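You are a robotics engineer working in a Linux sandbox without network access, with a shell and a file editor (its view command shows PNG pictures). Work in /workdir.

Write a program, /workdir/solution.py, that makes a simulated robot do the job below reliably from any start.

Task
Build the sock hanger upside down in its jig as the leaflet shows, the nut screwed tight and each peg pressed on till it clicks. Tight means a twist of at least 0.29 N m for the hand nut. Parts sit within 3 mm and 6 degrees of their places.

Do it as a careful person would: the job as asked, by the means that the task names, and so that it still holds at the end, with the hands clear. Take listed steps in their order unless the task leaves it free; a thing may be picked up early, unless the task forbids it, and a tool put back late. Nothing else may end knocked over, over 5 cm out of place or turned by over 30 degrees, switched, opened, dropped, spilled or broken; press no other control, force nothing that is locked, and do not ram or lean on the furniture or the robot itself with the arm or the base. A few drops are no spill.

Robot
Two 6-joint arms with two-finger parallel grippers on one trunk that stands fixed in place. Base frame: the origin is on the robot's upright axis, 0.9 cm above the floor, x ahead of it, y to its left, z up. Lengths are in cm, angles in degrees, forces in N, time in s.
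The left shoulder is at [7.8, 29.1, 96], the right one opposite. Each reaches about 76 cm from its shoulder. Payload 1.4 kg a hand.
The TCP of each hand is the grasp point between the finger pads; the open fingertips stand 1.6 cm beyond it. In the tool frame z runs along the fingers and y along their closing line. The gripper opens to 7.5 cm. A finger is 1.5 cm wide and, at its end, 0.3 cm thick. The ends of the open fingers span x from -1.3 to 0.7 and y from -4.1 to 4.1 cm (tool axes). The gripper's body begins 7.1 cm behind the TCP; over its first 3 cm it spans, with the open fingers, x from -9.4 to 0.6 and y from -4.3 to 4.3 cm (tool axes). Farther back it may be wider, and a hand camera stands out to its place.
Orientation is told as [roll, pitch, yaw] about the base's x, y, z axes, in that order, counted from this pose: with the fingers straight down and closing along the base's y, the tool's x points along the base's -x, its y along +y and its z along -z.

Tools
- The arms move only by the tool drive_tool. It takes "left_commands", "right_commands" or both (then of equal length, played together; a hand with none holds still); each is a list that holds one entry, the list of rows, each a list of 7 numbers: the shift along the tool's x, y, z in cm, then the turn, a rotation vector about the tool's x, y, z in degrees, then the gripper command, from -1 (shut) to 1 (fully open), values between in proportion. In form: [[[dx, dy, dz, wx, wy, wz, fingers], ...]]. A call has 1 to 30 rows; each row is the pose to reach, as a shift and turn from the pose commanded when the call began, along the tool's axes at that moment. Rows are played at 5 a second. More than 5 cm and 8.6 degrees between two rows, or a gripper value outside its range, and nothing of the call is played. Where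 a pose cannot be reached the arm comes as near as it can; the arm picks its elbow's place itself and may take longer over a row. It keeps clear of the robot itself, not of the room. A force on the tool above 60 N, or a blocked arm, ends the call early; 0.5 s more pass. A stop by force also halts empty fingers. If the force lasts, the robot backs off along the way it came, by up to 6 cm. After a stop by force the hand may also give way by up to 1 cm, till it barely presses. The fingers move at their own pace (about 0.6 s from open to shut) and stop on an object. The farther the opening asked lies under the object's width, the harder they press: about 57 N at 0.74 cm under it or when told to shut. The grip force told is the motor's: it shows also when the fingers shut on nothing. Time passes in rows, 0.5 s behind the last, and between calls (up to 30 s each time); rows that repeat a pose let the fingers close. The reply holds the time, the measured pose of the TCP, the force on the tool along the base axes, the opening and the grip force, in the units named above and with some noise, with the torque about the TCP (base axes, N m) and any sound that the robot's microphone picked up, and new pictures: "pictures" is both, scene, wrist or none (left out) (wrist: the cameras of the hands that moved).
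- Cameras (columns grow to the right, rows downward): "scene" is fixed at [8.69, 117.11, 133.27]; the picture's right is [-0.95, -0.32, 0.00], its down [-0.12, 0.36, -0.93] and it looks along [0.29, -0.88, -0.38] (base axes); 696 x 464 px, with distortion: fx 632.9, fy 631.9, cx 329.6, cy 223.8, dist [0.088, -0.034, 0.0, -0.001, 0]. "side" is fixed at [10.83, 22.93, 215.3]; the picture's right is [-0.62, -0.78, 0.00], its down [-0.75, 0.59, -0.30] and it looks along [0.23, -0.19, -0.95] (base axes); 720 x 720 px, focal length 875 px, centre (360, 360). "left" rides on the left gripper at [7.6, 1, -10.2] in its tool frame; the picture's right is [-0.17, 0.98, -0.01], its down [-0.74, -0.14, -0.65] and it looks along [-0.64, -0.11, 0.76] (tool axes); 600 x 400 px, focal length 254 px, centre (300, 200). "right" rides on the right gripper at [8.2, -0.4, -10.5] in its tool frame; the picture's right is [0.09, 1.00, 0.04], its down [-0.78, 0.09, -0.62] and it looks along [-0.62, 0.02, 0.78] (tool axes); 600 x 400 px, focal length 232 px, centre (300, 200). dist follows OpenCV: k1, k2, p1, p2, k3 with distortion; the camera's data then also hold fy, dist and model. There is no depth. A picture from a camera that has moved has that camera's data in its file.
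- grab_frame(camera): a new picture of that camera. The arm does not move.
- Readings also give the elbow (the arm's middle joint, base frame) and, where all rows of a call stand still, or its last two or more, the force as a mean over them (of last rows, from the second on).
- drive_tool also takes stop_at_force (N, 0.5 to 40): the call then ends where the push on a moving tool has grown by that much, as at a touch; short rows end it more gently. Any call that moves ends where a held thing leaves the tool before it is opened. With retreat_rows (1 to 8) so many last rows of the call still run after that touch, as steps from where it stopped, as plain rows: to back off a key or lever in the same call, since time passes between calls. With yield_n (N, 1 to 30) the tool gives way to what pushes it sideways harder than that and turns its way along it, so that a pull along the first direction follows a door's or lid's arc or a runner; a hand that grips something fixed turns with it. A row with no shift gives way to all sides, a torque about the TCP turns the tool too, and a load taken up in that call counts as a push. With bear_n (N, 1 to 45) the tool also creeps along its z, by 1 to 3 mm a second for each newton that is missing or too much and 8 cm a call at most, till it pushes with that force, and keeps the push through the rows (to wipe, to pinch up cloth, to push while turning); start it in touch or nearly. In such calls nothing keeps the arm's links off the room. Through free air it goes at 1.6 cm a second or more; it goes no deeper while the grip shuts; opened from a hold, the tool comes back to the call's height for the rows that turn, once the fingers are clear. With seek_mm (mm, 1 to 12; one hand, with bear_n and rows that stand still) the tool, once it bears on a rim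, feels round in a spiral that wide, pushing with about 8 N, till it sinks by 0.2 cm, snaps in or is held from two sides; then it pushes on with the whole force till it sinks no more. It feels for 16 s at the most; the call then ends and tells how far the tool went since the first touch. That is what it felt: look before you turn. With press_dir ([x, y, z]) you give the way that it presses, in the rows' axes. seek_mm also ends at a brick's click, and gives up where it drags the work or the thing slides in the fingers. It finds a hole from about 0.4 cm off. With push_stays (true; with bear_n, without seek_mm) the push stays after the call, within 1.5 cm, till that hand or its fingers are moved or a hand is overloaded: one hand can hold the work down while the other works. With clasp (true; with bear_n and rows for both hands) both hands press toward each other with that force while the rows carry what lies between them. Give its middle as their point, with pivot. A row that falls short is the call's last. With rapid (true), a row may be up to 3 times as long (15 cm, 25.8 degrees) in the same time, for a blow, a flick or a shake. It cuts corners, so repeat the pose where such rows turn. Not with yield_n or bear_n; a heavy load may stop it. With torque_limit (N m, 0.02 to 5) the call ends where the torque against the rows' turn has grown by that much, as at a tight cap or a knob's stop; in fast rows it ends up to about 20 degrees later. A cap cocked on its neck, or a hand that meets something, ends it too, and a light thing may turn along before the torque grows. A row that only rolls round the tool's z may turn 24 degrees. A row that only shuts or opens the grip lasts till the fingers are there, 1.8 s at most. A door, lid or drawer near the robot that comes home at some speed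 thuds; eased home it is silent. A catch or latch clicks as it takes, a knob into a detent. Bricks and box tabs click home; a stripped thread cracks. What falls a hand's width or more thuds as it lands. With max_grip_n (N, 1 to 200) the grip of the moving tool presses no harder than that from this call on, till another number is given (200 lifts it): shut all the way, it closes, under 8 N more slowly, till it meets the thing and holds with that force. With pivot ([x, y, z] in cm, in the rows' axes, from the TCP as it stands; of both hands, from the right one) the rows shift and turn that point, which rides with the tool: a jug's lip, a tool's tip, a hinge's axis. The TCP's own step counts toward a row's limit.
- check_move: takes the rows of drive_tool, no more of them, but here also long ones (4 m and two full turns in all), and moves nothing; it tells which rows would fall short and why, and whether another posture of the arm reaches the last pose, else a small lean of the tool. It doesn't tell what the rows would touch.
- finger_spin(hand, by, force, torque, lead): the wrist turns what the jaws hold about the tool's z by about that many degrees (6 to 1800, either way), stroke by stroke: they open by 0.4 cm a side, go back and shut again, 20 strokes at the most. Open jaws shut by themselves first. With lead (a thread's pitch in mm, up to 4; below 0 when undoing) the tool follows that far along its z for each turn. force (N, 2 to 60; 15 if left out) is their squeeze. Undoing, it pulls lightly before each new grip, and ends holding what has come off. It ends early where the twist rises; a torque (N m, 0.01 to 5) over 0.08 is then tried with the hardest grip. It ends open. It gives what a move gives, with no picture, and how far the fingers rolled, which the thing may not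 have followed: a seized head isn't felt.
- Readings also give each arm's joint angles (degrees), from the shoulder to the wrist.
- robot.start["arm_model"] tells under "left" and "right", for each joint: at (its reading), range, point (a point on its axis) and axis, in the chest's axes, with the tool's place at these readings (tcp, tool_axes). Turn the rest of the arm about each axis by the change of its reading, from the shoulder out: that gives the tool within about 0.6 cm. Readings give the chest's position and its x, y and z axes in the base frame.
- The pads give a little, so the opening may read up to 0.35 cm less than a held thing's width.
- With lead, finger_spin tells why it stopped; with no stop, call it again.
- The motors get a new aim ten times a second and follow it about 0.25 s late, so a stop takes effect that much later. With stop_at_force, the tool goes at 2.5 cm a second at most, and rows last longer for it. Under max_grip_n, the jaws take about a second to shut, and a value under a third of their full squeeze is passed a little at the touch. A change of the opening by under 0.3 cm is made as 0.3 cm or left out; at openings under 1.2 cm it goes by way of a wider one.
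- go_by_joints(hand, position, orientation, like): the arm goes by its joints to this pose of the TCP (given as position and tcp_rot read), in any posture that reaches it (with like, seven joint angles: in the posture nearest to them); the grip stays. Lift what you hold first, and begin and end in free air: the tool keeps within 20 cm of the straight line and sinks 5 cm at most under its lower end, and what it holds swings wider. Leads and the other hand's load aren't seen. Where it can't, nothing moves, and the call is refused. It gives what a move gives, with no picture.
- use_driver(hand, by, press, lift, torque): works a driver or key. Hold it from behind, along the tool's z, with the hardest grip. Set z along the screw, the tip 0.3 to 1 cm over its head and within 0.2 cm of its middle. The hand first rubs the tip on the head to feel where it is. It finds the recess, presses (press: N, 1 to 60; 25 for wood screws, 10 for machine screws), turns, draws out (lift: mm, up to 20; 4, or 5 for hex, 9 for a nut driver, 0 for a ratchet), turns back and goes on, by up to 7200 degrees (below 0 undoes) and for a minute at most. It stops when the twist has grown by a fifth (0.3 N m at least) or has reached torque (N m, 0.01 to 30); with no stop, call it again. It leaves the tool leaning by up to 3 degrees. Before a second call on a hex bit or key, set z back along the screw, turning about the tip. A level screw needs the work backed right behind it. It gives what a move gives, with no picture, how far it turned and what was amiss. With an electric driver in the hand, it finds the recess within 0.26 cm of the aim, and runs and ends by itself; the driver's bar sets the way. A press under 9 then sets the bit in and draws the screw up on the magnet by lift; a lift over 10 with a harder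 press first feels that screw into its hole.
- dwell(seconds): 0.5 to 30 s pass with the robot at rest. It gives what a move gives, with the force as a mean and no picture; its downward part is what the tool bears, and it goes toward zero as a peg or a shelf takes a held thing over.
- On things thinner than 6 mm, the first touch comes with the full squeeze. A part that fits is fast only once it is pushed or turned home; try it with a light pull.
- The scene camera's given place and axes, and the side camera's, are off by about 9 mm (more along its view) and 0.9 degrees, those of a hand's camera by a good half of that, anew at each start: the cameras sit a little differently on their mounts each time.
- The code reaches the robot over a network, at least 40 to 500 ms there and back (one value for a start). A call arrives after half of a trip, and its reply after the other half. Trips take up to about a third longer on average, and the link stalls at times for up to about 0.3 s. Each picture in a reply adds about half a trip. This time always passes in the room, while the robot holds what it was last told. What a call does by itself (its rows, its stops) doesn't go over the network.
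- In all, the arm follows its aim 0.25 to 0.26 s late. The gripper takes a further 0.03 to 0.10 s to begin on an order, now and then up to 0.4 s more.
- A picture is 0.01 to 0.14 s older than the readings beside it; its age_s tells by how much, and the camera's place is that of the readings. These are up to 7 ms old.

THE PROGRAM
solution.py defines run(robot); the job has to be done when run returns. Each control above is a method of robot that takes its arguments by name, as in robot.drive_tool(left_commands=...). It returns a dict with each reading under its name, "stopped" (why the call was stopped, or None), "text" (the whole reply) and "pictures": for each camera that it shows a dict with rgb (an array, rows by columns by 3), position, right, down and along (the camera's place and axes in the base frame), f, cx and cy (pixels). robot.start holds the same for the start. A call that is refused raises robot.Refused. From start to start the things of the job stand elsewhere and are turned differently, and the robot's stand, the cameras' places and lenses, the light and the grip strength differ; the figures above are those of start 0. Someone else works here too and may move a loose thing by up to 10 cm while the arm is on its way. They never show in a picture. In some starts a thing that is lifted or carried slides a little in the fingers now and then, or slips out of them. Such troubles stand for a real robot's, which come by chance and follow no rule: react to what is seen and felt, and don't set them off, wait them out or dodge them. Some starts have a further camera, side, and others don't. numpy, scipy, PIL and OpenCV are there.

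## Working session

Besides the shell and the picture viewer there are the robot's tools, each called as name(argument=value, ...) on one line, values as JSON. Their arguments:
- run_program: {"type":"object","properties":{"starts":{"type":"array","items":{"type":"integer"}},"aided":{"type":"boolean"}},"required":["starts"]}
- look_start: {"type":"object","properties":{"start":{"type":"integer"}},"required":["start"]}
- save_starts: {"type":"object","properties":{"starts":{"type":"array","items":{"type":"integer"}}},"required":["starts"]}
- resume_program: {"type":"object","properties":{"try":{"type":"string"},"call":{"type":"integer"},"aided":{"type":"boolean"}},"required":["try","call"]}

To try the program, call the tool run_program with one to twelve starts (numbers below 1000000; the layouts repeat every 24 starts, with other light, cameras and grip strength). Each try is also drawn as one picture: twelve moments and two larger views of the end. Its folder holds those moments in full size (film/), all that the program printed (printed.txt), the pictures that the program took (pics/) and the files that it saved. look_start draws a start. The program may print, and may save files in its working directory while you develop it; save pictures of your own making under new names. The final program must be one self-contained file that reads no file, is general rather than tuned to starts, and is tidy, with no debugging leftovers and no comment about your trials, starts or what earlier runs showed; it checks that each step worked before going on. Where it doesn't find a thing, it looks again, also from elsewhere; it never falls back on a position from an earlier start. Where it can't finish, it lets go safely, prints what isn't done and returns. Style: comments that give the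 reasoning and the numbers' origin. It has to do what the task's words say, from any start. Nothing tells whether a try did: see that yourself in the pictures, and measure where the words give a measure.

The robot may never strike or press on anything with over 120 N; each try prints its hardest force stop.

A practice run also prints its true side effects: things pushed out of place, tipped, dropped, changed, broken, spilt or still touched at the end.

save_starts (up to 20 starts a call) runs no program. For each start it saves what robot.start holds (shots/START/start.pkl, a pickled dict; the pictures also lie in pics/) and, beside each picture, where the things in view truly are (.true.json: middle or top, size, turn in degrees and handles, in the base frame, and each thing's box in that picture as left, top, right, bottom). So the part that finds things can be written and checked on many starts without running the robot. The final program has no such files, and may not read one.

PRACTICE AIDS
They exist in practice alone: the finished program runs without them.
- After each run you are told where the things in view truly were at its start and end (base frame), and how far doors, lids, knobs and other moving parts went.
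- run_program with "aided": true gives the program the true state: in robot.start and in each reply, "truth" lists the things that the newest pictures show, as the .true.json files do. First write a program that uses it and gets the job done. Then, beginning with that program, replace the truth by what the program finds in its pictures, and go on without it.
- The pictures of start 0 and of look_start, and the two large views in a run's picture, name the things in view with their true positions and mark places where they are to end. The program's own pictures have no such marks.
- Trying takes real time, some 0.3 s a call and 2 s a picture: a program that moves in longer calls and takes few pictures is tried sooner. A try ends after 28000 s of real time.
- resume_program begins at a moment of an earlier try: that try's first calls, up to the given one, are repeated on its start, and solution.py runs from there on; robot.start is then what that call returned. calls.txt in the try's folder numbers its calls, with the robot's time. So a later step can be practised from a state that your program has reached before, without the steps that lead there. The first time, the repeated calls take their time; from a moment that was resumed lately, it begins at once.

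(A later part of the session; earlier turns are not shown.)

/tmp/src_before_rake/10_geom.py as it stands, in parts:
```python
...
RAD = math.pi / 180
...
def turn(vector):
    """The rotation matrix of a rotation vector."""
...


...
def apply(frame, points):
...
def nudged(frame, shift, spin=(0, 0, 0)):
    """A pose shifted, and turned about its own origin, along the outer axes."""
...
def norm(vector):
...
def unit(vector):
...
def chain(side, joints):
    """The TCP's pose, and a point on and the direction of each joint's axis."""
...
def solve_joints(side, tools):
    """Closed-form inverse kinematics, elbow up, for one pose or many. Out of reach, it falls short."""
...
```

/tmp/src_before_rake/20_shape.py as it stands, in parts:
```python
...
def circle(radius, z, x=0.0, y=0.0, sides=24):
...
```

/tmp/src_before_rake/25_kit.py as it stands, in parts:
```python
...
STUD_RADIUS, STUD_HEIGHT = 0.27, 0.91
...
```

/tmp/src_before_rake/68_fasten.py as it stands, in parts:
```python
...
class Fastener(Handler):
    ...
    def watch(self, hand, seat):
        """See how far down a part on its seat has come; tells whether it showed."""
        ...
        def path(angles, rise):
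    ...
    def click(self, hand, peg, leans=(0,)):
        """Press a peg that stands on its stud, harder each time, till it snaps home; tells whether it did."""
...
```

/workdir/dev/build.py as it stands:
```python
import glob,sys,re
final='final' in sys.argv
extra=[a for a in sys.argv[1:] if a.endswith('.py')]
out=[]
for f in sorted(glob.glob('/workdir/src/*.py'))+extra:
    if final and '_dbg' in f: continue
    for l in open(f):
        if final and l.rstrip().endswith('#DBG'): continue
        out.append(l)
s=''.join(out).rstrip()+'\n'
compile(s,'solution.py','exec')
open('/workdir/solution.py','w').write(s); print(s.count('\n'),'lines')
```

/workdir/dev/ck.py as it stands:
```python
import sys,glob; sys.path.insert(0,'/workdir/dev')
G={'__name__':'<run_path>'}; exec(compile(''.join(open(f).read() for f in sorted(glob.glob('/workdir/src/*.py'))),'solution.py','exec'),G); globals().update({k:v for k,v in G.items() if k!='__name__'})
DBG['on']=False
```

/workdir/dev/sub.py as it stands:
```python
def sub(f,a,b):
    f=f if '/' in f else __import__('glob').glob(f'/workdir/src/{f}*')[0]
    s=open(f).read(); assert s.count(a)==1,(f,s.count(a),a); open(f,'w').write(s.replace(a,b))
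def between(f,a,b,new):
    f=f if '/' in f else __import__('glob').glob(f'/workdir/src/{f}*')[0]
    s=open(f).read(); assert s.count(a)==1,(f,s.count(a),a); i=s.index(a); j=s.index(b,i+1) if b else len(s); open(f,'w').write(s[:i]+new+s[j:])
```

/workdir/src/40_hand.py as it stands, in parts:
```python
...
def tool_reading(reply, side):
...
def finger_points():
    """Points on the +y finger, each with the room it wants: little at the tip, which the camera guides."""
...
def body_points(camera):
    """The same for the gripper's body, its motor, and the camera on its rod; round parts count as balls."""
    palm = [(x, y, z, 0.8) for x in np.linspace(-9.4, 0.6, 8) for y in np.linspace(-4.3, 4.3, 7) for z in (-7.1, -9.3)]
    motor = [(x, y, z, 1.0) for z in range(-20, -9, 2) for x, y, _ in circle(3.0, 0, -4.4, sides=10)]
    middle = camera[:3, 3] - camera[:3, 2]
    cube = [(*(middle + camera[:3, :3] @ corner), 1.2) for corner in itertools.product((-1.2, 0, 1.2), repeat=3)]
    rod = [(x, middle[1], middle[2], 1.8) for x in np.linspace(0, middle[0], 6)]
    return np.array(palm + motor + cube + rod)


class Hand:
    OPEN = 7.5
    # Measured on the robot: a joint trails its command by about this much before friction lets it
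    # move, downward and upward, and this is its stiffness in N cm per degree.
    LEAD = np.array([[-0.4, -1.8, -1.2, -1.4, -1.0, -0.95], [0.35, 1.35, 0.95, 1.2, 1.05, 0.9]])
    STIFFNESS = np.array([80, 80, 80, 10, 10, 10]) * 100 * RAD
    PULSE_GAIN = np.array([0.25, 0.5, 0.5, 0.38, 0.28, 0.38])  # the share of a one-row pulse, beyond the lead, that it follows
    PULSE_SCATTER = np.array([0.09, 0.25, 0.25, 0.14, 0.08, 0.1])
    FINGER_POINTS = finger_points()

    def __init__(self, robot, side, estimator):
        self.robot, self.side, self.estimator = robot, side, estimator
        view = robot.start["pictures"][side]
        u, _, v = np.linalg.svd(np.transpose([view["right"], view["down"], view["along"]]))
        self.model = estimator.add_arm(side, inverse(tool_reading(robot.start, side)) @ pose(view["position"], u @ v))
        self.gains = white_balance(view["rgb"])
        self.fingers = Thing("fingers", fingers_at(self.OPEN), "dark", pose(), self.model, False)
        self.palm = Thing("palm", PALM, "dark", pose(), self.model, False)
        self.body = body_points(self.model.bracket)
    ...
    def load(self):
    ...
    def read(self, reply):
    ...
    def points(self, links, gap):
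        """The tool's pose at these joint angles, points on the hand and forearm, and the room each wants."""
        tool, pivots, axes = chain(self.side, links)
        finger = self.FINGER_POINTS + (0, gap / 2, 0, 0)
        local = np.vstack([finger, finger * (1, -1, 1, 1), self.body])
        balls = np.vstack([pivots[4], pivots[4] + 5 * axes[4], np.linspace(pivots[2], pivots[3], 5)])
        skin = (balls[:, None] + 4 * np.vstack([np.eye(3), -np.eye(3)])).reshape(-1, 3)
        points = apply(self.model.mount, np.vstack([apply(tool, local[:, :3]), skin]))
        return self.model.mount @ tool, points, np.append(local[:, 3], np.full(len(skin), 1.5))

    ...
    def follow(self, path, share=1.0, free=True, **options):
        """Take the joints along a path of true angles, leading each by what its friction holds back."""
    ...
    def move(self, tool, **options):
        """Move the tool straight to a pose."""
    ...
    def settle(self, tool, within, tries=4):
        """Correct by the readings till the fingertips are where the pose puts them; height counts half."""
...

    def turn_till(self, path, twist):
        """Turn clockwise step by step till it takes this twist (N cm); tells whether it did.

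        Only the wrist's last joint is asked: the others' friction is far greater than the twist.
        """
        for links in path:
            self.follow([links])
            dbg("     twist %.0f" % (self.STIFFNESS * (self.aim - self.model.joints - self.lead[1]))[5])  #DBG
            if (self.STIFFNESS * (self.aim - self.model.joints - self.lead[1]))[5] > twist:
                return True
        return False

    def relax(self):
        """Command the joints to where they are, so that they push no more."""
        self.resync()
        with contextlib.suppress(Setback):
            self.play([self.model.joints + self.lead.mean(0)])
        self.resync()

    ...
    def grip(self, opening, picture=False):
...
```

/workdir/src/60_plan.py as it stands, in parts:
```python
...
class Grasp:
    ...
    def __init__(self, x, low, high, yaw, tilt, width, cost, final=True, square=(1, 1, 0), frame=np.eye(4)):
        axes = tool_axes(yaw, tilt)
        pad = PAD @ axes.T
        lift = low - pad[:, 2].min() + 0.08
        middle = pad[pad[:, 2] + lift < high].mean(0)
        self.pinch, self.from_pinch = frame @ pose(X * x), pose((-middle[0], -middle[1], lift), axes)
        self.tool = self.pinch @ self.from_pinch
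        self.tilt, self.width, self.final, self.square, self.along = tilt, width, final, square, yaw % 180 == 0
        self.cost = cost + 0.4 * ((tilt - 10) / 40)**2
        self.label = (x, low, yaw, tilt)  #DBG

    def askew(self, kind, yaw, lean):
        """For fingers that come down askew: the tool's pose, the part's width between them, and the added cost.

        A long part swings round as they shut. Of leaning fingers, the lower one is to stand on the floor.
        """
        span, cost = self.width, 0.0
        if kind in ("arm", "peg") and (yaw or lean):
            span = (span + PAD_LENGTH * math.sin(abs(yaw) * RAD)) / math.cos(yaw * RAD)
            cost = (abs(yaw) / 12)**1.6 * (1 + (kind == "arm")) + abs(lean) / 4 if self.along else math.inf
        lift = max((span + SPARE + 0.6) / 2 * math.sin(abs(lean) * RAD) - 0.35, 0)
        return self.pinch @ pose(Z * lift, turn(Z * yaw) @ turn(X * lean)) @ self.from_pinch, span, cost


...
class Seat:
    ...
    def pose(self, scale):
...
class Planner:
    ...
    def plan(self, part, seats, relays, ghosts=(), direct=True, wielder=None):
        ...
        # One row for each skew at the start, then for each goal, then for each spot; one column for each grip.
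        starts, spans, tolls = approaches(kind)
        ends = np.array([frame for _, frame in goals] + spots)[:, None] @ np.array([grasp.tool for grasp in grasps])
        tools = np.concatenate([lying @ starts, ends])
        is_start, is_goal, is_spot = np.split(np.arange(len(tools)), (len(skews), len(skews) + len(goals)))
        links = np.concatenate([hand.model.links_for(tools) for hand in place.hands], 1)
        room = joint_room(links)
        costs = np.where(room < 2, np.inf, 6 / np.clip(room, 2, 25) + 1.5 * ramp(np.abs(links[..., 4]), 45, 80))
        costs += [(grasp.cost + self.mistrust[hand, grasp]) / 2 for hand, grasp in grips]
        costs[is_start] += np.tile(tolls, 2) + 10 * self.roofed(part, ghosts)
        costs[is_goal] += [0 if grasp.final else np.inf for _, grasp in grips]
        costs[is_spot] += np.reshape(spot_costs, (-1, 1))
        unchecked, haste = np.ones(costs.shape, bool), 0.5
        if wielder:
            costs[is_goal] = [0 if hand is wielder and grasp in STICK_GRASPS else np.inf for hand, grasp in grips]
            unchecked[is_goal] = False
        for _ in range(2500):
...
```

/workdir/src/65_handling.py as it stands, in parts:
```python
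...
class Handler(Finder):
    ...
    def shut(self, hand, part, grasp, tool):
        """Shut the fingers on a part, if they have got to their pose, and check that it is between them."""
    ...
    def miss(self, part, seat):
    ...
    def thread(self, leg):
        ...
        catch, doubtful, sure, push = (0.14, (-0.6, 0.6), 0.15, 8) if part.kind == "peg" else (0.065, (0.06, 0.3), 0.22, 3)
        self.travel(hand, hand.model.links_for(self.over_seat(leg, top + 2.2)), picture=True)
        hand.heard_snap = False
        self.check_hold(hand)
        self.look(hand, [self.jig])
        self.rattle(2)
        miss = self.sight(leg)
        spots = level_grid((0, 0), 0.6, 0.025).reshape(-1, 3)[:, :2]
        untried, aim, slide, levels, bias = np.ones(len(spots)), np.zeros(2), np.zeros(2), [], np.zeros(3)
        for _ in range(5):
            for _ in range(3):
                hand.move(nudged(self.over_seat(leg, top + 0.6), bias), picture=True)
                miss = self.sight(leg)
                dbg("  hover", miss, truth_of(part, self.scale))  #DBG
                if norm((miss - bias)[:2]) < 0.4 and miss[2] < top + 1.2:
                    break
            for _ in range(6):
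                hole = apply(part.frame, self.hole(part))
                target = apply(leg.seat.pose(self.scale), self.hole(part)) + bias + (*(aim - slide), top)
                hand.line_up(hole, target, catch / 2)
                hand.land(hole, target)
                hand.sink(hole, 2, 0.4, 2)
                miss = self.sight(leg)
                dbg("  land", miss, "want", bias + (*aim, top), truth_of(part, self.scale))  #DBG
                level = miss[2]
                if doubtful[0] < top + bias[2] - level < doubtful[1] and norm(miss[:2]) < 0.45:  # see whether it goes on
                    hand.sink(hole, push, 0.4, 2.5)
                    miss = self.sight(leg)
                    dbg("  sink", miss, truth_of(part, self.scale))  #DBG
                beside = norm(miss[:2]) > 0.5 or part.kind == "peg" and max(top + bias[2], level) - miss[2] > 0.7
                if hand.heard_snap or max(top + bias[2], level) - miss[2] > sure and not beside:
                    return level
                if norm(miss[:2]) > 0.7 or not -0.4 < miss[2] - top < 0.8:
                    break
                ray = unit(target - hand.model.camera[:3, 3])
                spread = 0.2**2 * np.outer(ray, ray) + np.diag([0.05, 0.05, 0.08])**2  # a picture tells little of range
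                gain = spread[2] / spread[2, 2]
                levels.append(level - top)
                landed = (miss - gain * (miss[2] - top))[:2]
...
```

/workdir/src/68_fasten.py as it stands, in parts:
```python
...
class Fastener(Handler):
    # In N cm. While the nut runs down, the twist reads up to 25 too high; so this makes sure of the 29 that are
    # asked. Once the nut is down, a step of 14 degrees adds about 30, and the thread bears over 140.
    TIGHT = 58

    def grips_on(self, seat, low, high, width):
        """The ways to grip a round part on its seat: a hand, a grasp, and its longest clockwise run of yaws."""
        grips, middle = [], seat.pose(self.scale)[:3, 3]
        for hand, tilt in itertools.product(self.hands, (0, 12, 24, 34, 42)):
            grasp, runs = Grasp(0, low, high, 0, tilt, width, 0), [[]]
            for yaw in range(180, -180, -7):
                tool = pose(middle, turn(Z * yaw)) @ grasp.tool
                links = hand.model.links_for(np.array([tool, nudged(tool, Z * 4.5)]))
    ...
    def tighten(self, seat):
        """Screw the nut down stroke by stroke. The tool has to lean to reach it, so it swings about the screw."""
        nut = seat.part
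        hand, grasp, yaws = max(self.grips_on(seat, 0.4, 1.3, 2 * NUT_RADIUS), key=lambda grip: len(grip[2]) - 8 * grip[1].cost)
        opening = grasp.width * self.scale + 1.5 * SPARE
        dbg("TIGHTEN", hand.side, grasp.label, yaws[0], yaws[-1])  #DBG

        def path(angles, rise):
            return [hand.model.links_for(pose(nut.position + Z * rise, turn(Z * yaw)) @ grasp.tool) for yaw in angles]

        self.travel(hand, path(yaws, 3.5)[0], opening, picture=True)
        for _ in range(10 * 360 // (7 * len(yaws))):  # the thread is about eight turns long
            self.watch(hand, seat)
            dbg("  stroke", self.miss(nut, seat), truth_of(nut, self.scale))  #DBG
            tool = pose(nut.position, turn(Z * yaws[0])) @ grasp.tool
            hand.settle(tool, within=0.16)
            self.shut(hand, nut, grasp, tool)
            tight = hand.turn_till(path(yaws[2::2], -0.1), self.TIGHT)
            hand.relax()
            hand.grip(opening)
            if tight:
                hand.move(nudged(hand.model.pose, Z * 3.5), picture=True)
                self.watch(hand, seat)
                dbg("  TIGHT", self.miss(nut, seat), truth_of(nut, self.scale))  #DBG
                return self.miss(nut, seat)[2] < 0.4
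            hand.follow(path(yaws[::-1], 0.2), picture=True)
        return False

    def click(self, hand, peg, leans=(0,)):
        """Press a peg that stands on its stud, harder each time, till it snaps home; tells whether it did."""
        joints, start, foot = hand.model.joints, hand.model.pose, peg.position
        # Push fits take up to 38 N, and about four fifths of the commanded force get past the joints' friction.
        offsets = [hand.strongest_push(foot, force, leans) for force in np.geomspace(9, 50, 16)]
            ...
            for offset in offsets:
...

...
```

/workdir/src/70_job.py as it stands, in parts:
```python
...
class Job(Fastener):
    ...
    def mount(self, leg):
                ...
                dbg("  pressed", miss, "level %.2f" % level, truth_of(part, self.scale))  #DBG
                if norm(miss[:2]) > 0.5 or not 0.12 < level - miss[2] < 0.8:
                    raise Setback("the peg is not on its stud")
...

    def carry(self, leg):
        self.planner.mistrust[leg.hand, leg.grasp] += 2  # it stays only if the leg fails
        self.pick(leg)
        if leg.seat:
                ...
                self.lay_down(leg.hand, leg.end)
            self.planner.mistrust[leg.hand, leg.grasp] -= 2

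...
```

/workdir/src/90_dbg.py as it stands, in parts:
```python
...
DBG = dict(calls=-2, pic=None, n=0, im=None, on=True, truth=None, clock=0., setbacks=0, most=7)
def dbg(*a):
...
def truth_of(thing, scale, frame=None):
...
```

View /workdir/pics/m.png

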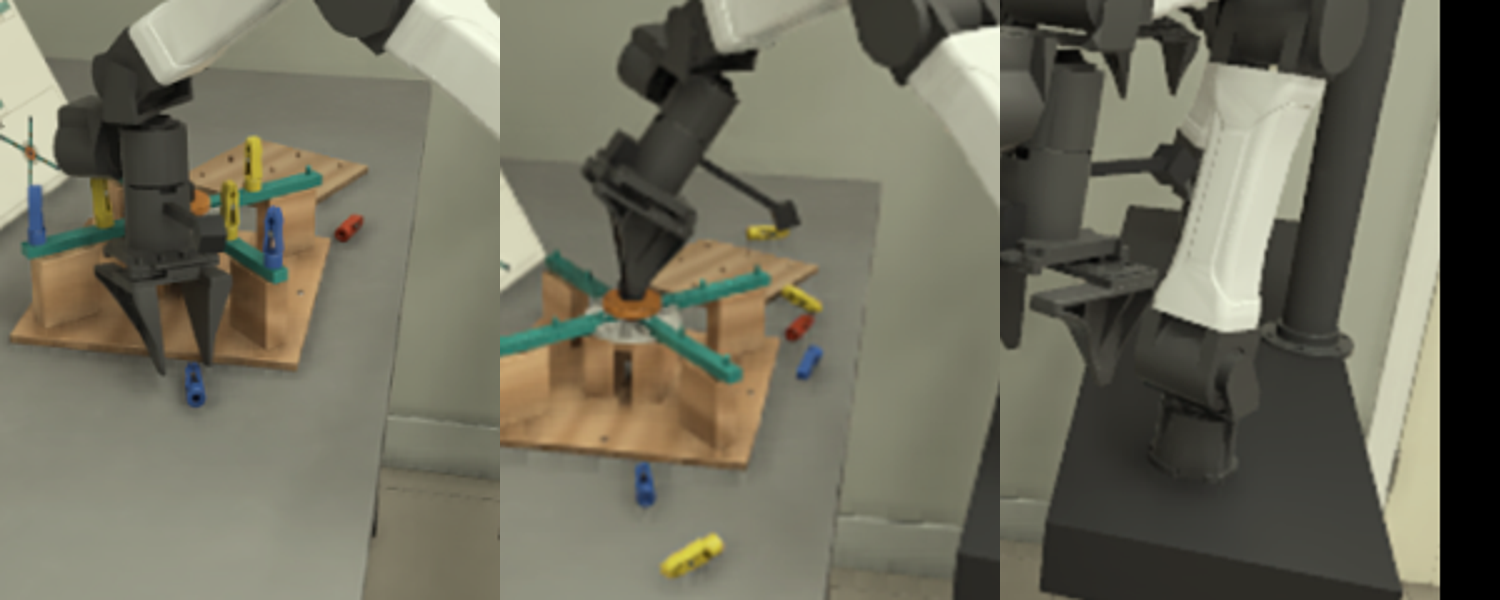

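```bash
cd /workdir && cat > /tmp/t2.py <<'EOF'
exec(open('/workdir/dev/ck.py').read())
import pickle
tiles=[]
for n,cam in ((0,'scene'),(1,'scene'),(2,'scene'),(0,'side')):
    s=pickle.load(open(f'shots/{n}/start.pkl','rb'))
    v=s['pictures'][cam]; R=np.array([v['right'],v['down'],v['along']])
    def proj(p):
        q=(np.atleast_2d(p)-v['position'])@R.T
        return cv2.projectPoints(q,np.zeros(3),np.zeros(3),np.array([[v['f'],0,v['cx']],[0,v.get('fy',v['f']),v['cy']],[0,0,1.]]),np.array(v.get('dist',[0]*5),float))[0][:,0]
    side='left'
    j=solve_joints(side,tool_reading(s,side)); tool,piv,ax=chain(side,j)
    c=proj(piv[4])[0]; r=120; k=3
    M=np.array([[k,0,-(c[0]-r)*k],[0,k,-(c[1]-r)*k]])
    im=cv2.warpAffine(np.uint8(255*(v['rgb'][...,::-1]/255.)**.6),M,(2*r*k,2*r*k),flags=cv2.INTER_CUBIC)
    def dots(P,col):
        for p in proj(P): cv2.circle(im,tuple(np.int32((p-c+r)*k).tolist()),2,col,-1)
    def ring(o,a,rad):
        u=unit(np.cross(a,(0.3,0.5,0.7))); w=np.cross(a,u)
        return np.array([o+rad*(u*math.cos(t)+w*math.sin(t)) for t in np.linspace(0,6.28,30)])
    dots(piv,(0,0,255))
    for d in (3,8): dots(ring(piv[4]+d*ax[4],ax[4],3),(0,255,0))
    for d in (-3.3,3.3): dots(ring(piv[3]+d*ax[3],ax[3],3),(255,255,0))
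    for d in (-3,6): dots(ring(piv[4]+d*ax[5],ax[5],3),(0,255,255))
    dots(apply(tool,np.array([(x,y,z) for x in (-9.4,.6) for y in (-4.3,4.3) for z in (-7.1,-9.3)])),(255,0,255))
    tiles.append(im)
cv2.imwrite('pics/m.png',np.vstack([np.hstack(tiles[:2]),np.hstack(tiles[2:])]))
EOF
python /tmp/t2.py
```

```text
(no output)
```

View /workdir/pics/m.png

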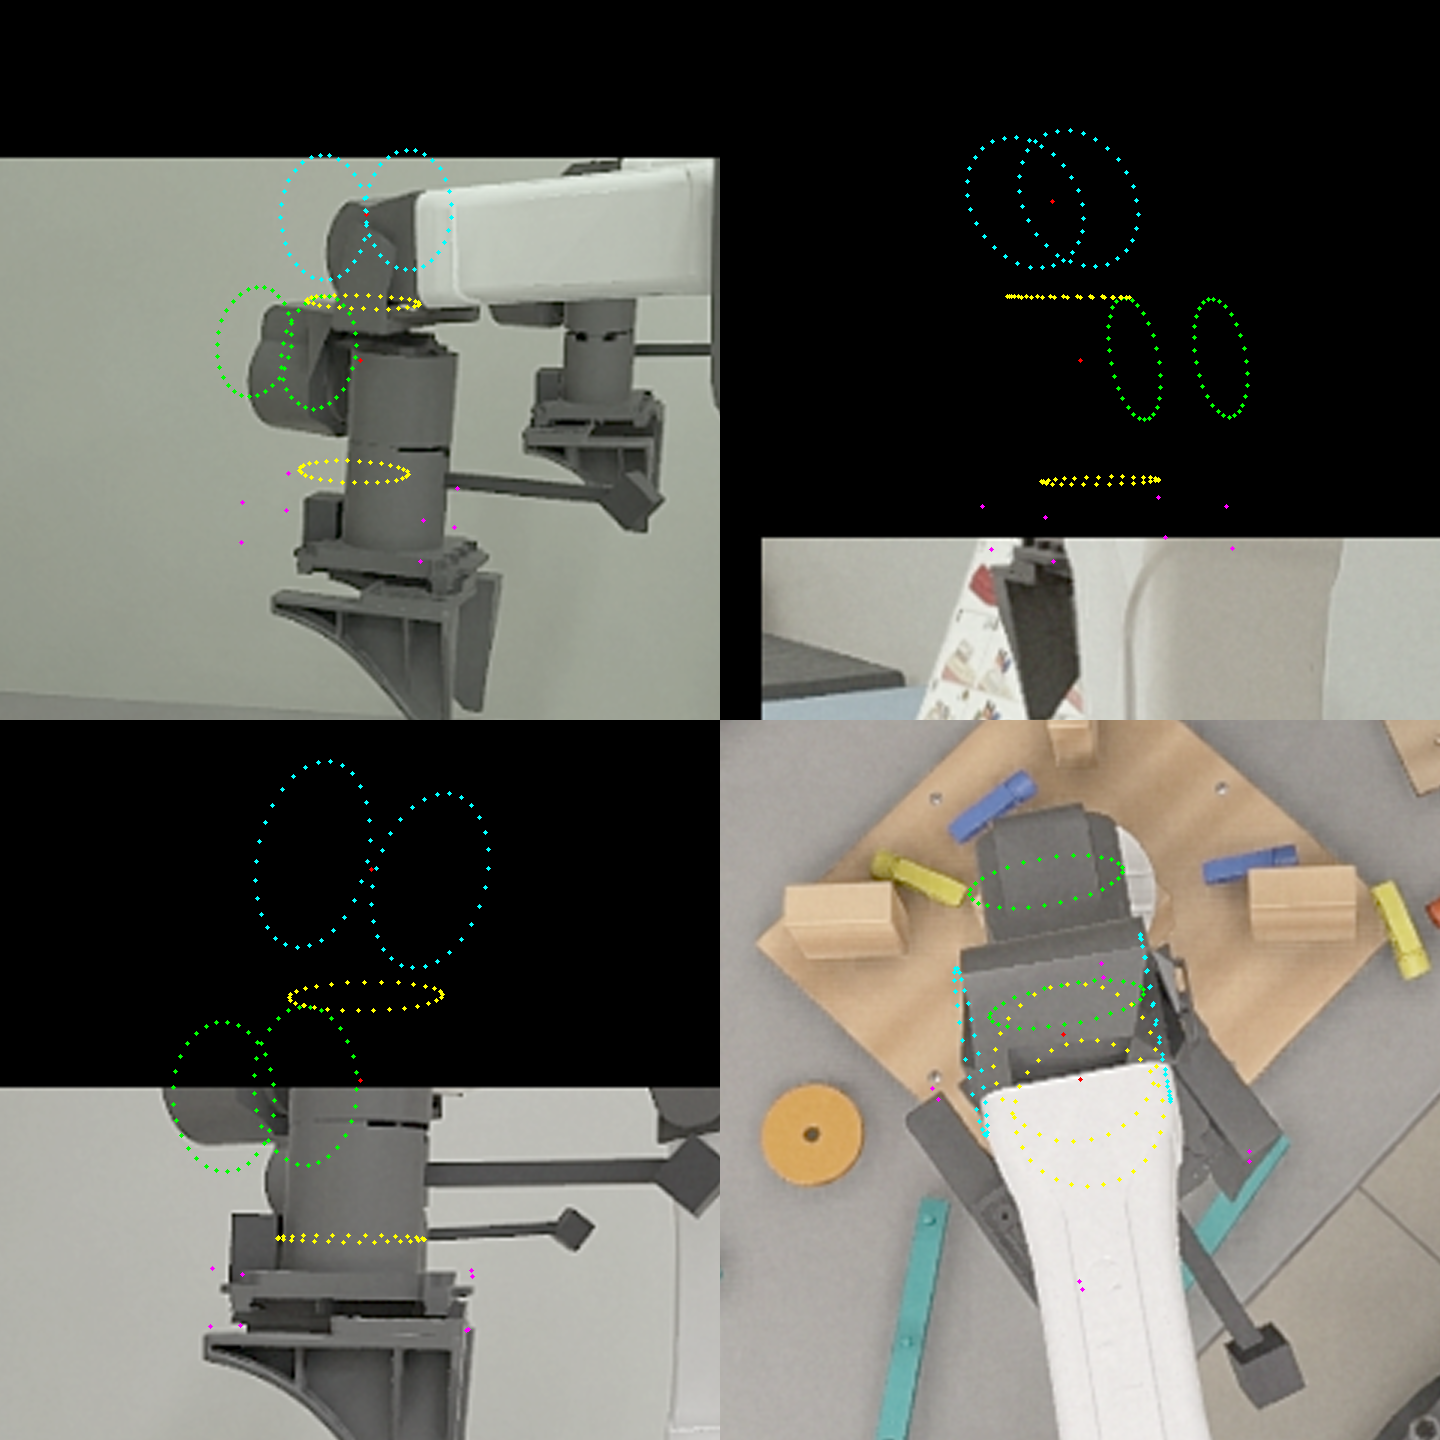

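```bash
cd /workdir && grep -n "def circle" -A4 src/20_shape.py && grep -n "mistrust" src/*.py | cut -c1-170 && python - <<'EOF'
exec(open('/workdir/dev/sub.py').read())
sub('40','''    middle = camera[:3, 3] - camera[:3, 2]
''','''    plug = [(-9.4, y, z, 0.8) for y in (-1.5, 0, 1.5) for z in (-10.7, -12)]
    middle = camera[:3, 3] - camera[:3, 2]
''')
sub('40','palm + motor + cube + rod','palm + motor + plug + cube + rod')
sub('40',"its motor, and the camera on its rod","its motor and plug, and the camera on its rod")
sub('40','''    FINGER_POINTS = finger_points()
''','''    FINGER_POINTS = finger_points()
    SWIVEL_MOTOR = np.vstack([circle(3.1, out, sides=12) for out in np.linspace(3, 8.5, 5)])  # along the fifth joint's axis
''')
sub('40','''        balls = np.vstack([pivots[4], pivots[4] + 5 * axes[4], np.linspace(pivots[2], pivots[3], 5)])
        skin = (balls[:, None] + 4 * np.vstack([np.eye(3), -np.eye(3)])).reshape(-1, 3)
''','''        forearm = (np.linspace(pivots[2], pivots[3], 5)[:, None] + 4 * np.vstack([np.eye(3), -np.eye(3)])).reshape(-1, 3)
        skin = np.vstack([forearm, pivots[4] + self.SWIVEL_MOTOR @ (axes[3], np.cross(axes[4], axes[3]), axes[4])])
''')
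between('40','    def turn_till(','    def relax(','''    def wring(self, path, limits):
        """Turn clockwise step by step, till the twist (N cm) passes that step's limit or the grip slips; gives the twists.

        Only the wrist's last joint is asked: the others' friction is far greater than the twist.
        """
        twists = np.full(len(path), np.nan)
        with contextlib.suppress(Setback):
            for step, links in enumerate(path):
                self.follow([links], free=not np.any(twists > 15))
                twists[step] = (self.STIFFNESS * (self.aim - self.model.joints - self.LEAD[1]))[5]
                dbg("     twist %.0f" % twists[step])  #DBG
                if twists[step] > limits[step]:
                    break
        self.relax()
        return twists

''')
sub('68','''    # In N cm. While the nut runs down, the twist reads up to 25 too high; so this makes sure of the 29 that are
    # asked. Once the nut is down, a step of 14 degrees adds about 30, and the thread bears over 140.
    TIGHT = 58
''','''    # In N cm: what the task asks, and what is aimed at, since the reading scatters. Once the nut is down, a step
    # of 14 degrees adds 10 to 30, and the thread bears over 140.
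    ASKED, TIGHT = 29, 62
''')
between('68','''        for _ in range(10 * 360''','''    def click(''','''        # The wrist feels this share of the twist, on top of what it reads at each step while the nut runs freely.
        share, idle, strains = math.cos(grasp.tilt * RAD), np.full(len(yaws[2::2]), 15.0), []
        for _ in range(11 * 360 // (7 * len(yaws))):  # the thread is about eight turns long
            self.watch(hand, seat)
            dbg("  stroke", self.miss(nut, seat), truth_of(nut, self.scale))  #DBG
            tool = pose(nut.position, turn(Z * yaws[0])) @ grasp.tool
            hand.settle(tool, within=0.16)
            self.shut(hand, nut, grasp, tool)
            felt = hand.wring(path(yaws[2::2], -0.1), idle + share * self.TIGHT)
            hand.grip(opening)
            strains += [twist for twist in (felt - idle) / share if twist > self.ASKED]
            idle = np.fmin(idle, felt + 3)
            # Slippery pads slide round the nut before the aim is reached: a dozen steps above what is asked will do.
            if len(strains) > 12 or max(strains, default=0) > self.TIGHT:
                hand.move(nudged(hand.model.pose, Z * 3.5), picture=True)
                self.watch(hand, seat)
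                dbg("  TIGHT", self.miss(nut, seat), truth_of(nut, self.scale), np.round(strains))  #DBG
                return self.miss(nut, seat)[2] < 0.4
            hand.follow(path(yaws[2 * np.isfinite(felt).sum()::-1], 0.2), picture=True)
        return False

''')
sub('65','''        untried, aim, slide, levels, bias = np.ones(len(spots)), np.zeros(2), np.zeros(2), [], np.zeros(3)
''','''        untried, aim, slide, levels, bias, level = np.ones(len(spots)), np.zeros(2), np.zeros(2), [], np.zeros(3), None
''')
sub('65','''                    break
            for _ in range(6):
                hole''','''                    break
            if level is not None and norm(miss[:2]) < 0.5 and miss[2] < top - 0.2:  # it didn't lift off, so it is on after all
                return top
            for _ in range(6):
                hole''')
sub('65','''                beside = norm(miss[:2]) > 0.5 or part.kind == "peg" and max(top + bias[2], level) - miss[2] > 0.7
''','''                beside = norm(miss[:2]) > 0.5 or part.kind == "peg" and miss[2] < -0.2
''')
sub('70','''                if norm(miss[:2]) > 0.5 or not 0.12 < level - miss[2] < 0.8:''','''                if norm(miss[:2]) > 0.5 or not -0.3 < miss[2] < max(level - 0.12, STUD_HEIGHT * self.scale - 0.3):''')
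sub('70','''        self.planner.mistrust[leg.hand, leg.grasp] += 2  # it stays only if the leg fails
''','''        style = leg.hand, leg.grasp.yaw, leg.grasp.tilt
        toll = self.planner.mistrust[style] + 3
        self.planner.mistrust[style] += toll  # it stays only if the leg fails
''')
sub('70','''            self.planner.mistrust[leg.hand, leg.grasp] -= 2''','''            self.planner.mistrust[style] -= toll''')
sub('60','self.mistrust[hand, grasp])','self.mistrust[hand, grasp.yaw, grasp.tilt])')
sub('60','''        self.tilt, self.width, self.final, self.square, self.along = tilt, width, final, square, yaw % 180 == 0
''','''        self.yaw, self.tilt, self.width, self.final, self.square = yaw, tilt, width, final, square
''')
sub('60','if self.along else math.inf','if self.yaw % 180 == 0 else math.inf')
EOF
grep -n "\.along\|turn_till" src/*.py dev/*.py; python dev/build.py; python /tmp/t1.py | grep -v "in tool" | tail -5; for r in 025_start3 028_start1 028_start2 028_start4 028_start12 034_start7 034_start0 034_start12 034_start10; do echo -n "$r: "; awk '/^     twist/{printf "%s ", $2}' runs/$r/dbg.txt | cut -c1-200; echo; done
```

```text
6:def circle(radius, z, x=0.0, y=0.0, sides=24):
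7-    angles = np.arange(sides) * 2 * math.pi / sides
8-    return np.stack([x + radius * np.cos(angles), y + radius * np.sin(angles), np.full(sides, z)], 1)
9-
10-
src/60_plan.py:107:        self.mistrust = collections.Counter()  # added costs of what has failed lately
src/60_plan.py:189:        costs += [(grasp.cost + self.mistrust[hand, grasp]) / 2 for hand, grasp in grips]
src/62_rake.py:112:        costs += [[self.mistrust[hand, heading(shift) // 45] - 3 * math.sqrt(gain)] for shift, gain in zip(ends - starts, gains)]
src/62_rake.py:145:                options.append(stroke._replace(cost=stroke.cost + 1 + fetch.cost / 6 + self.mistrust[hand], fetch=fetch))
src/65_handling.py:148:        self.planner.mistrust[hand, heading(shift) // 45] += 1  # it stays only if the part doesn't move
src/65_handling.py:171:        self.planner.mistrust[hand, heading(shift) // 45] -= bool(part and norm(self.middle(part) - before) > 1)
src/70_job.py:75:        self.planner.mistrust[leg.hand, leg.grasp] += 2  # it stays only if the leg fails
src/70_job.py:79:            self.planner.mistrust.clear()
src/70_job.py:83:            self.planner.mistrust[leg.hand, leg.grasp] -= 2
src/70_job.py:92:                self.planner.mistrust[stroke.hand] += 0.5  # if it gets nowhere, the other hand is to try
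dev/t_plan.py:42:        out.append('%s%s:%s%d%s/%.0f'%(p.material[0],'' if leg.seat else '~',h.side[0].upper(),leg.grasp.label[3],('s%d,%d'%leg.skew if any(leg.skew) and p.kind in('arm','peg') else '')+'x'*(not leg.grasp.along),leg.cost))
2682 lines
peg yellow [56.25 13.12 82.04] d 0.18 room 1.50 tool pt [-11.57   1.72 -14.17]
arm teal [45.61 -0.27 80.91] d 4.03 room 0.80 tool pt [-9.4 -4.3 -9.3]
peg blue [60.55 18.3  81.91] d 1.56 room 1.50 tool pt [-10.42   6.74 -16.22]
peg blue [39.13 15.55 82.1 ] d 2.55 room 0.80 tool pt [ 0.6 -4.3 -9.3]
peg yellow [44.76 11.74 82.03] d 1.87 room 0.80 tool pt [-7.97 -4.3  -9.3 ]
025_start3: 
028_start1: 
028_start2: 
028_start4: 
028_start12: 
034_start7: 14 7 10 10 6 10 11 12 11 -4 1 0 -0 -1 -1 2 3 1 4 -2 1 6 4 8 6 11 5 -4 -10 -3 1 -3 -1 0 1 2 -2 1 -2 0 1 -0 1 3 2 0 -2 -1 -0 1 1 1 -3 -0 5 0 -3 1 0 -0 -2 -0 -1 13 7 8 4 3 6 4 4 7 -0 -5 -3 -1 -2 -5 -2 3 

034_start0: 9 7 8 3 4 -4 2 3 1 4 -0 6 1 -1 -2 -2 4 -3 2 4 2 1 1 -0 0 -1 -1 3 3 2 5 -0 0 2 -1 2 3 4 -3 6 -3 -4 -8 -6 -4 -4 -7 -1 2 1 3 -4 -5 1 -1 1 0 -1 2 3 0 6 -1 2 2 -2 -1 1 5 1 3 4 1 -0 1 -0 -1 -2 1 1 -1 -1 -8 

034_start12: 7 11 8 8 7 4 10 7 4 2 -2 -4 -6 -1 -0 -1 -3 4 -5 -2 3 -1 -2 -0 -1 4 4 -2 -2 -2 -3 -1 -1 1 0 4 -3 2 -1 3 -3 -0 4 3 1 -0 1 -1 -2 -5 2 -3 4 6 -2 -5 -2 -4 2 -3 0 -6 5 0 -2 -2 -5 -3 -1 -2 -1 -0 1 -2 -1 -1 1

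034_start10: 6 4 2 4 1 -2 -2 1 3 -1 4 1 -4 -1 -0 -1 -2 4 4 6 0 -2 -6 -2 2 0 1 2 4 3 -3 -3 -6 -3 -1 -1 2 0 4 10 -3 0 0 -4 -1 -1 0 2 1 5 -4 2 1 -1 1 1 0 2 -0 5 3 -1 -1 3 4 2 3 -0 -0 5 -5 -2 -0 -2 -1 -3 -3 0 1 1 -8 -
```

run_program(starts=[10,6,13,8], aided=true)

```text
start 10: the program crashed; ended at 1271 s after 679 calls; force stops 0; side effects: hanger hub was pushed out of place; hanger yellow is still touched; hanger yellow does not stay where it was left; hanger arm does not stay where it was left; picture: runs/035_start10/film.png
truly, at the start (base frame, cm): hanger arm middle [44.3, 32.3, 75.6], turned 70.0 degrees; hanger arm middle [51.9, 39.2, 75.6], turned -46.0 degrees; hanger arm middle [33.4, 34.8, 75.6], turned 90.0 degrees; hanger arm middle [41.8, 21.1, 75.6], turned 173.0 degrees; clamp disc middle [65.4, 28.6, 75.0], turned -70.0 degrees; swivel peg middle [59.9, 5.2, 76.2], turned -99.0 degrees; swivel peg middle [64.4, -30.4, 75.3], turned -77.0 degrees; swivel peg middle [42.4, -13.2, 75.3], turned -144.0 degrees; swivel peg middle [38.7, -10.8, 75.3], turned -18.0 degrees; swivel peg middle [53.8, -17.9, 76.1], turned 177.0 degrees; swivel peg middle [60.6, -15.0, 75.8], turned 5.0 degrees; swivel peg middle [44.4, 1.7, 76.2], turned -45.0 degrees; swivel peg middle [59.0, -9.6, 75.3], turned 83.0 degrees; hand nut middle [46.9, -34.8, 75.8], turned -169.0 degrees; swivel peg middle [45.6, -22.0, 76.1], turned 106.0 degrees; hanger hub middle [51.5, 5.6, 80.3], turned -88.0 degrees
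truly, at the end (base frame, cm): hanger arm middle [37.6, 19.2, 78.1], turned 179.0 degrees; hanger arm middle [53.6, 19.4, 84.5], turned 2.0 degrees; hanger arm middle [44.5, 27.7, 82.4], turned 98.0 degrees; hanger arm middle [46.3, 10.6, 79.9], turned -86.0 degrees; clamp disc middle [45.4, 19.2, 81.7], turned 90.0 degrees; swivel peg middle [40.6, 39.2, 75.3], turned -121.0 degrees; swivel peg middle [64.4, -30.4, 75.3], turned -77.0 degrees; swivel peg middle [42.4, -13.2, 75.3], turned -144.0 degrees; swivel peg middle [38.7, -10.8, 75.3], turned -18.0 degrees; swivel peg middle [42.9, 25.9, 84.8], turned 22.0 degrees; swivel peg middle [60.6, -15.0, 75.8], turned 5.0 degrees; swivel peg middle [37.3, 18.7, 80.9], turned -65.0 degrees; swivel peg middle [59.0, -9.6, 75.3], turned 83.0 degrees; hand nut middle [44.8, 18.8, 83.2], turned 123.0 degrees; swivel peg middle [45.6, -22.0, 76.1], turned 106.0 degrees; hanger hub middle [46.5, 19.6, 78.8], turned 51.0 degrees
Traceback (most recent call last):
  File "solution.py", line 2547, in persist
    self.recover()
    ~~~~~~~~~~~~^^
  File "solution.py", line 2539, in recover
    self.lay_down(hand, self.planner.spot_for(hand))
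    ~~~~~~~~~~~~~^^^^^^^^^^^^^^^^^^^^^^^^^^^^^^^^^^^
  File "solution.py", line 2107, in lay_down
    self.travel(hand, hand.model.links_for(nudged(tool, Z * 3.5)), picture=True)
    ~~~~~~~~~~~^^^^^^^^^^^^^^^^^^^^^^^^^^^^^^^^^^^^^^^^^^^^^^^^^^^^^^^^^^^^^^^^^
  File "solution.py", line 1214, in travel
    raise Setback(f"the {hand.side} arm was held up")
<run_path>.Setback: the right arm was held up

During handling of the above exception, another exception occurred:

Traceback (most recent call last):
  File "solution.py", line 2578, in run
    job.build()
    ~~~~~~~~~^^
  File "solution.py", line 2560, in build
    self.persist(self.fill, material)
    ~~~~~~~~~~~~^^^^^^^^^^^^^^^^^^^^^
  File "solution.py", line 2553, in persist
    dbg("SETBACK", setback); DBG["setbacks"] += 1; assert DBG["setbacks"] < DBG["most"]  #DBG
                                                          ^^^^^^^^^^^^^^^^^^^^^^^^^^^^^
AssertionError

start 6: the program ran to its end; ended at 1767 s after 1083 calls; force stops 0; side effects: none; picture: runs/035_start6/film.png
truly, at the start (base frame, cm): hanger arm middle [37.3, 17.2, 75.4], turned -97.0 degrees; hanger arm middle [47.2, 28.8, 75.4], turned -115.0 degrees; hanger arm middle [52.1, 17.9, 75.4], turned 179.0 degrees; hanger arm middle [61.0, 35.2, 75.4], turned -2.0 degrees; clamp disc middle [69.5, 13.8, 74.8], turned -146.0 degrees; swivel peg middle [64.6, -14.7, 75.1], turned 49.0 degrees; swivel peg middle [46.3, -19.3, 75.9], turned -97.0 degrees; swivel peg middle [59.9, -21.1, 75.1], turned 71.0 degrees; swivel peg middle [32.1, -11.8, 75.1], turned -157.0 degrees; swivel peg middle [51.4, -40.5, 75.1], turned -51.0 degrees; swivel peg middle [35.5, -12.4, 75.1], turned -121.0 degrees; swivel peg middle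 [41.9, -3.5, 76.0], turned 49.0 degrees; swivel peg middle [55.4, -39.2, 75.1], turned -42.0 degrees; hand nut middle [41.6, 3.7, 76.6], turned 50.0 degrees; swivel peg middle [69.0, -7.8, 75.1], turned -52.0 degrees; pin board middle [43.1, -25.9, 75.2], turned -79.0 degrees
truly, at the end (base frame, cm): hanger arm middle [44.6, -6.6, 82.9], turned -139.0 degrees; hanger arm middle [58.0, 4.5, 82.9], turned 37.0 degrees; hanger arm middle [45.5, 5.7, 82.9], turned 131.0 degrees; hanger arm middle [56.9, -7.5, 82.9], turned -48.0 degrees; clamp disc middle [51.1, -0.9, 83.3], turned -51.0 degrees; swivel peg middle [46.0, 5.1, 85.6], turned 119.0 degrees; swivel peg middle [60.8, -11.8, 85.6], turned -96.0 degrees; swivel peg middle [45.1, -6.1, 85.6], turned 68.0 degrees; swivel peg middle [62.6, 8.0, 85.6], turned 130.0 degrees; swivel peg middle [56.4, -7.0, 85.6], turned -154.0 degrees; swivel peg middle [41.7, 10.0, 85.6], turned 71.0 degrees; swivel peg middle [57.4, 4.0, 85.6], turned -170.0 degrees; swivel peg middle [40.2, -10.4, 85.6], turned -123.0 degrees; hand nut middle [51.2, -0.9, 85.0], turned -4.0 degrees; swivel peg middle [51.2, -1.0, 88.0], turned -80.0 degrees; pin board middle [43.1, -25.9, 75.2], turned -79.0 degrees
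The sock hanger is built: the nut is tight and every peg is home.

start 13: the program ran to its end; ended at 2023 s after 1280 calls; force stops 0; side effects: none; picture: runs/035_start13/film.png
truly, at the start (base frame, cm): hanger arm middle [41.4, 24.6, 75.5], turned -57.0 degrees; hanger arm middle [22.7, 19.9, 75.5], turned -42.0 degrees; hanger arm middle [31.1, 24.3, 75.5], turned -61.0 degrees; hanger arm middle [50.4, 34.0, 75.5], turned 91.0 degrees; clamp disc middle [58.4, 19.7, 74.9], turned -55.0 degrees; swivel peg middle [29.7, 0.2, 75.7], turned 175.0 degrees; swivel peg middle [76.5, -21.4, 75.2], turned 170.0 degrees; swivel peg middle [43.1, -19.3, 75.2], turned 146.0 degrees; swivel peg middle [39.6, -5.7, 76.2], turned 167.0 degrees; swivel peg middle [44.7, -27.5, 75.2], turned 54.0 degrees; swivel peg middle [59.5, -6.5, 76.2], turned -67.0 degrees; swivel peg middle [49.1, -35.5, 75.2], turned 132.0 degrees; swivel peg middle [39.3, -17.9, 75.2], turned -114.0 degrees; hand nut middle [62.9, -35.8, 75.8], turned -84.0 degrees; swivel peg middle [65.4, 0.1, 75.2], turned 49.0 degrees; hanger hub middle [47.0, 1.1, 80.6], turned -59.0 degrees
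truly, at the end (base frame, cm): hanger arm middle [55.9, -1.3, 83.5], turned -15.0 degrees; hanger arm middle [49.6, 9.9, 83.5], turned 73.0 degrees; hanger arm middle [44.7, -7.8, 83.5], turned -105.0 degrees; hanger arm middle [38.3, 3.5, 83.5], turned 164.0 degrees; clamp disc middle [47.1, 1.0, 84.0], turned -27.0 degrees; swivel peg middle [49.3, 9.1, 86.4], turned -147.0 degrees; swivel peg middle [32.4, 5.2, 86.4], turned 56.0 degrees; swivel peg middle [39.0, 3.3, 86.3], turned 162.0 degrees; swivel peg middle [61.9, -2.9, 86.4], turned 129.0 degrees; swivel peg middle [55.2, -1.1, 86.3], turned -120.0 degrees; swivel peg middle [43.2, -13.7, 86.4], turned -165.0 degrees; swivel peg middle [44.9, -7.0, 86.3], turned -74.0 degrees; swivel peg middle [51.3, 15.7, 86.3], turned -169.0 degrees; hand nut middle [47.1, 1.0, 85.8], turned -83.0 degrees; swivel peg middle [47.3, 0.9, 88.9], turned -36.0 degrees
The sock hanger is built: the nut is tight and every peg is home.

start 8: the program ran to its end; ended at 2258 s after 1244 calls; force stops 0; side effects: none; picture: runs/035_start8/film.png
truly, at the start (base frame, cm): hanger arm middle [48.8, 25.8, 74.3], turned 29.0 degrees; hanger arm middle [63.5, 20.7, 74.3], turned 46.0 degrees; hanger arm middle [53.8, 6.4, 74.3], turned 139.0 degrees; hanger arm middle [74.5, -7.5, 74.3], turned -137.0 degrees; clamp disc middle [39.8, -4.0, 73.7], turned -155.0 degrees; swivel peg middle [55.4, -17.8, 74.9], turned 165.0 degrees; swivel peg middle [42.4, -25.9, 74.5], turned 168.0 degrees; swivel peg middle [60.4, -30.9, 74.0], turned -30.0 degrees; swivel peg middle [46.7, -45.5, 74.8], turned -24.0 degrees; swivel peg middle [69.4, -37.3, 74.0], turned 39.0 degrees; swivel peg middle [45.3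, -52.0, 74.0], turned -136.0 degrees; swivel peg middle [52.3, -25.6, 74.0], turned -131.0 degrees; swivel peg middle [55.7, -40.0, 74.0], turned 154.0 degrees; hand nut middle [30.9, -34.2, 74.5], turned -25.0 degrees; swivel peg middle [35.4, -14.6, 74.0], turned -37.0 degrees; pin board middle [42.6, -36.5, 74.1], turned -117.0 degrees
truly, at the end (base frame, cm): hanger arm middle [58.5, -17.7, 81.7], turned -59.0 degrees; hanger arm middle [61.5, -6.1, 81.7], turned 29.0 degrees; hanger arm middle [49.9, -2.9, 81.7], turned 118.0 degrees; hanger arm middle [46.5, -14.6, 81.7], turned -151.0 degrees; clamp disc middle [54.0, -10.3, 82.2], turned -3.0 degrees; swivel peg middle [58.1, -17.0, 84.4], turned -102.0 degrees; swivel peg middle [61.4, -22.5, 84.4], turned 95.0 degrees; swivel peg middle [50.2, -3.6, 84.4], turned 120.0 degrees; swivel peg middle [66.5, -3.4, 84.4], turned 149.0 degrees; swivel peg middle [47.2, -14.2, 84.4], turned 118.0 degrees; swivel peg middle [47.2, 2.1, 84.4], turned -165.0 degrees; swivel peg middle [60.9, -6.5, 84.4], turned 110.0 degrees; swivel peg middle [41.5, -17.3, 84.4], turned -77.0 degrees; hand nut middle [54.0, -10.4, 83.8], turned 135.0 degrees; swivel peg middle [54.0, -10.4, 86.7], turned 150.0 degrees; pin board middle [42.6, -36.5, 74.1], turned -117.0 degrees
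The sock hanger is built: the nut is tight and every peg is home.
```

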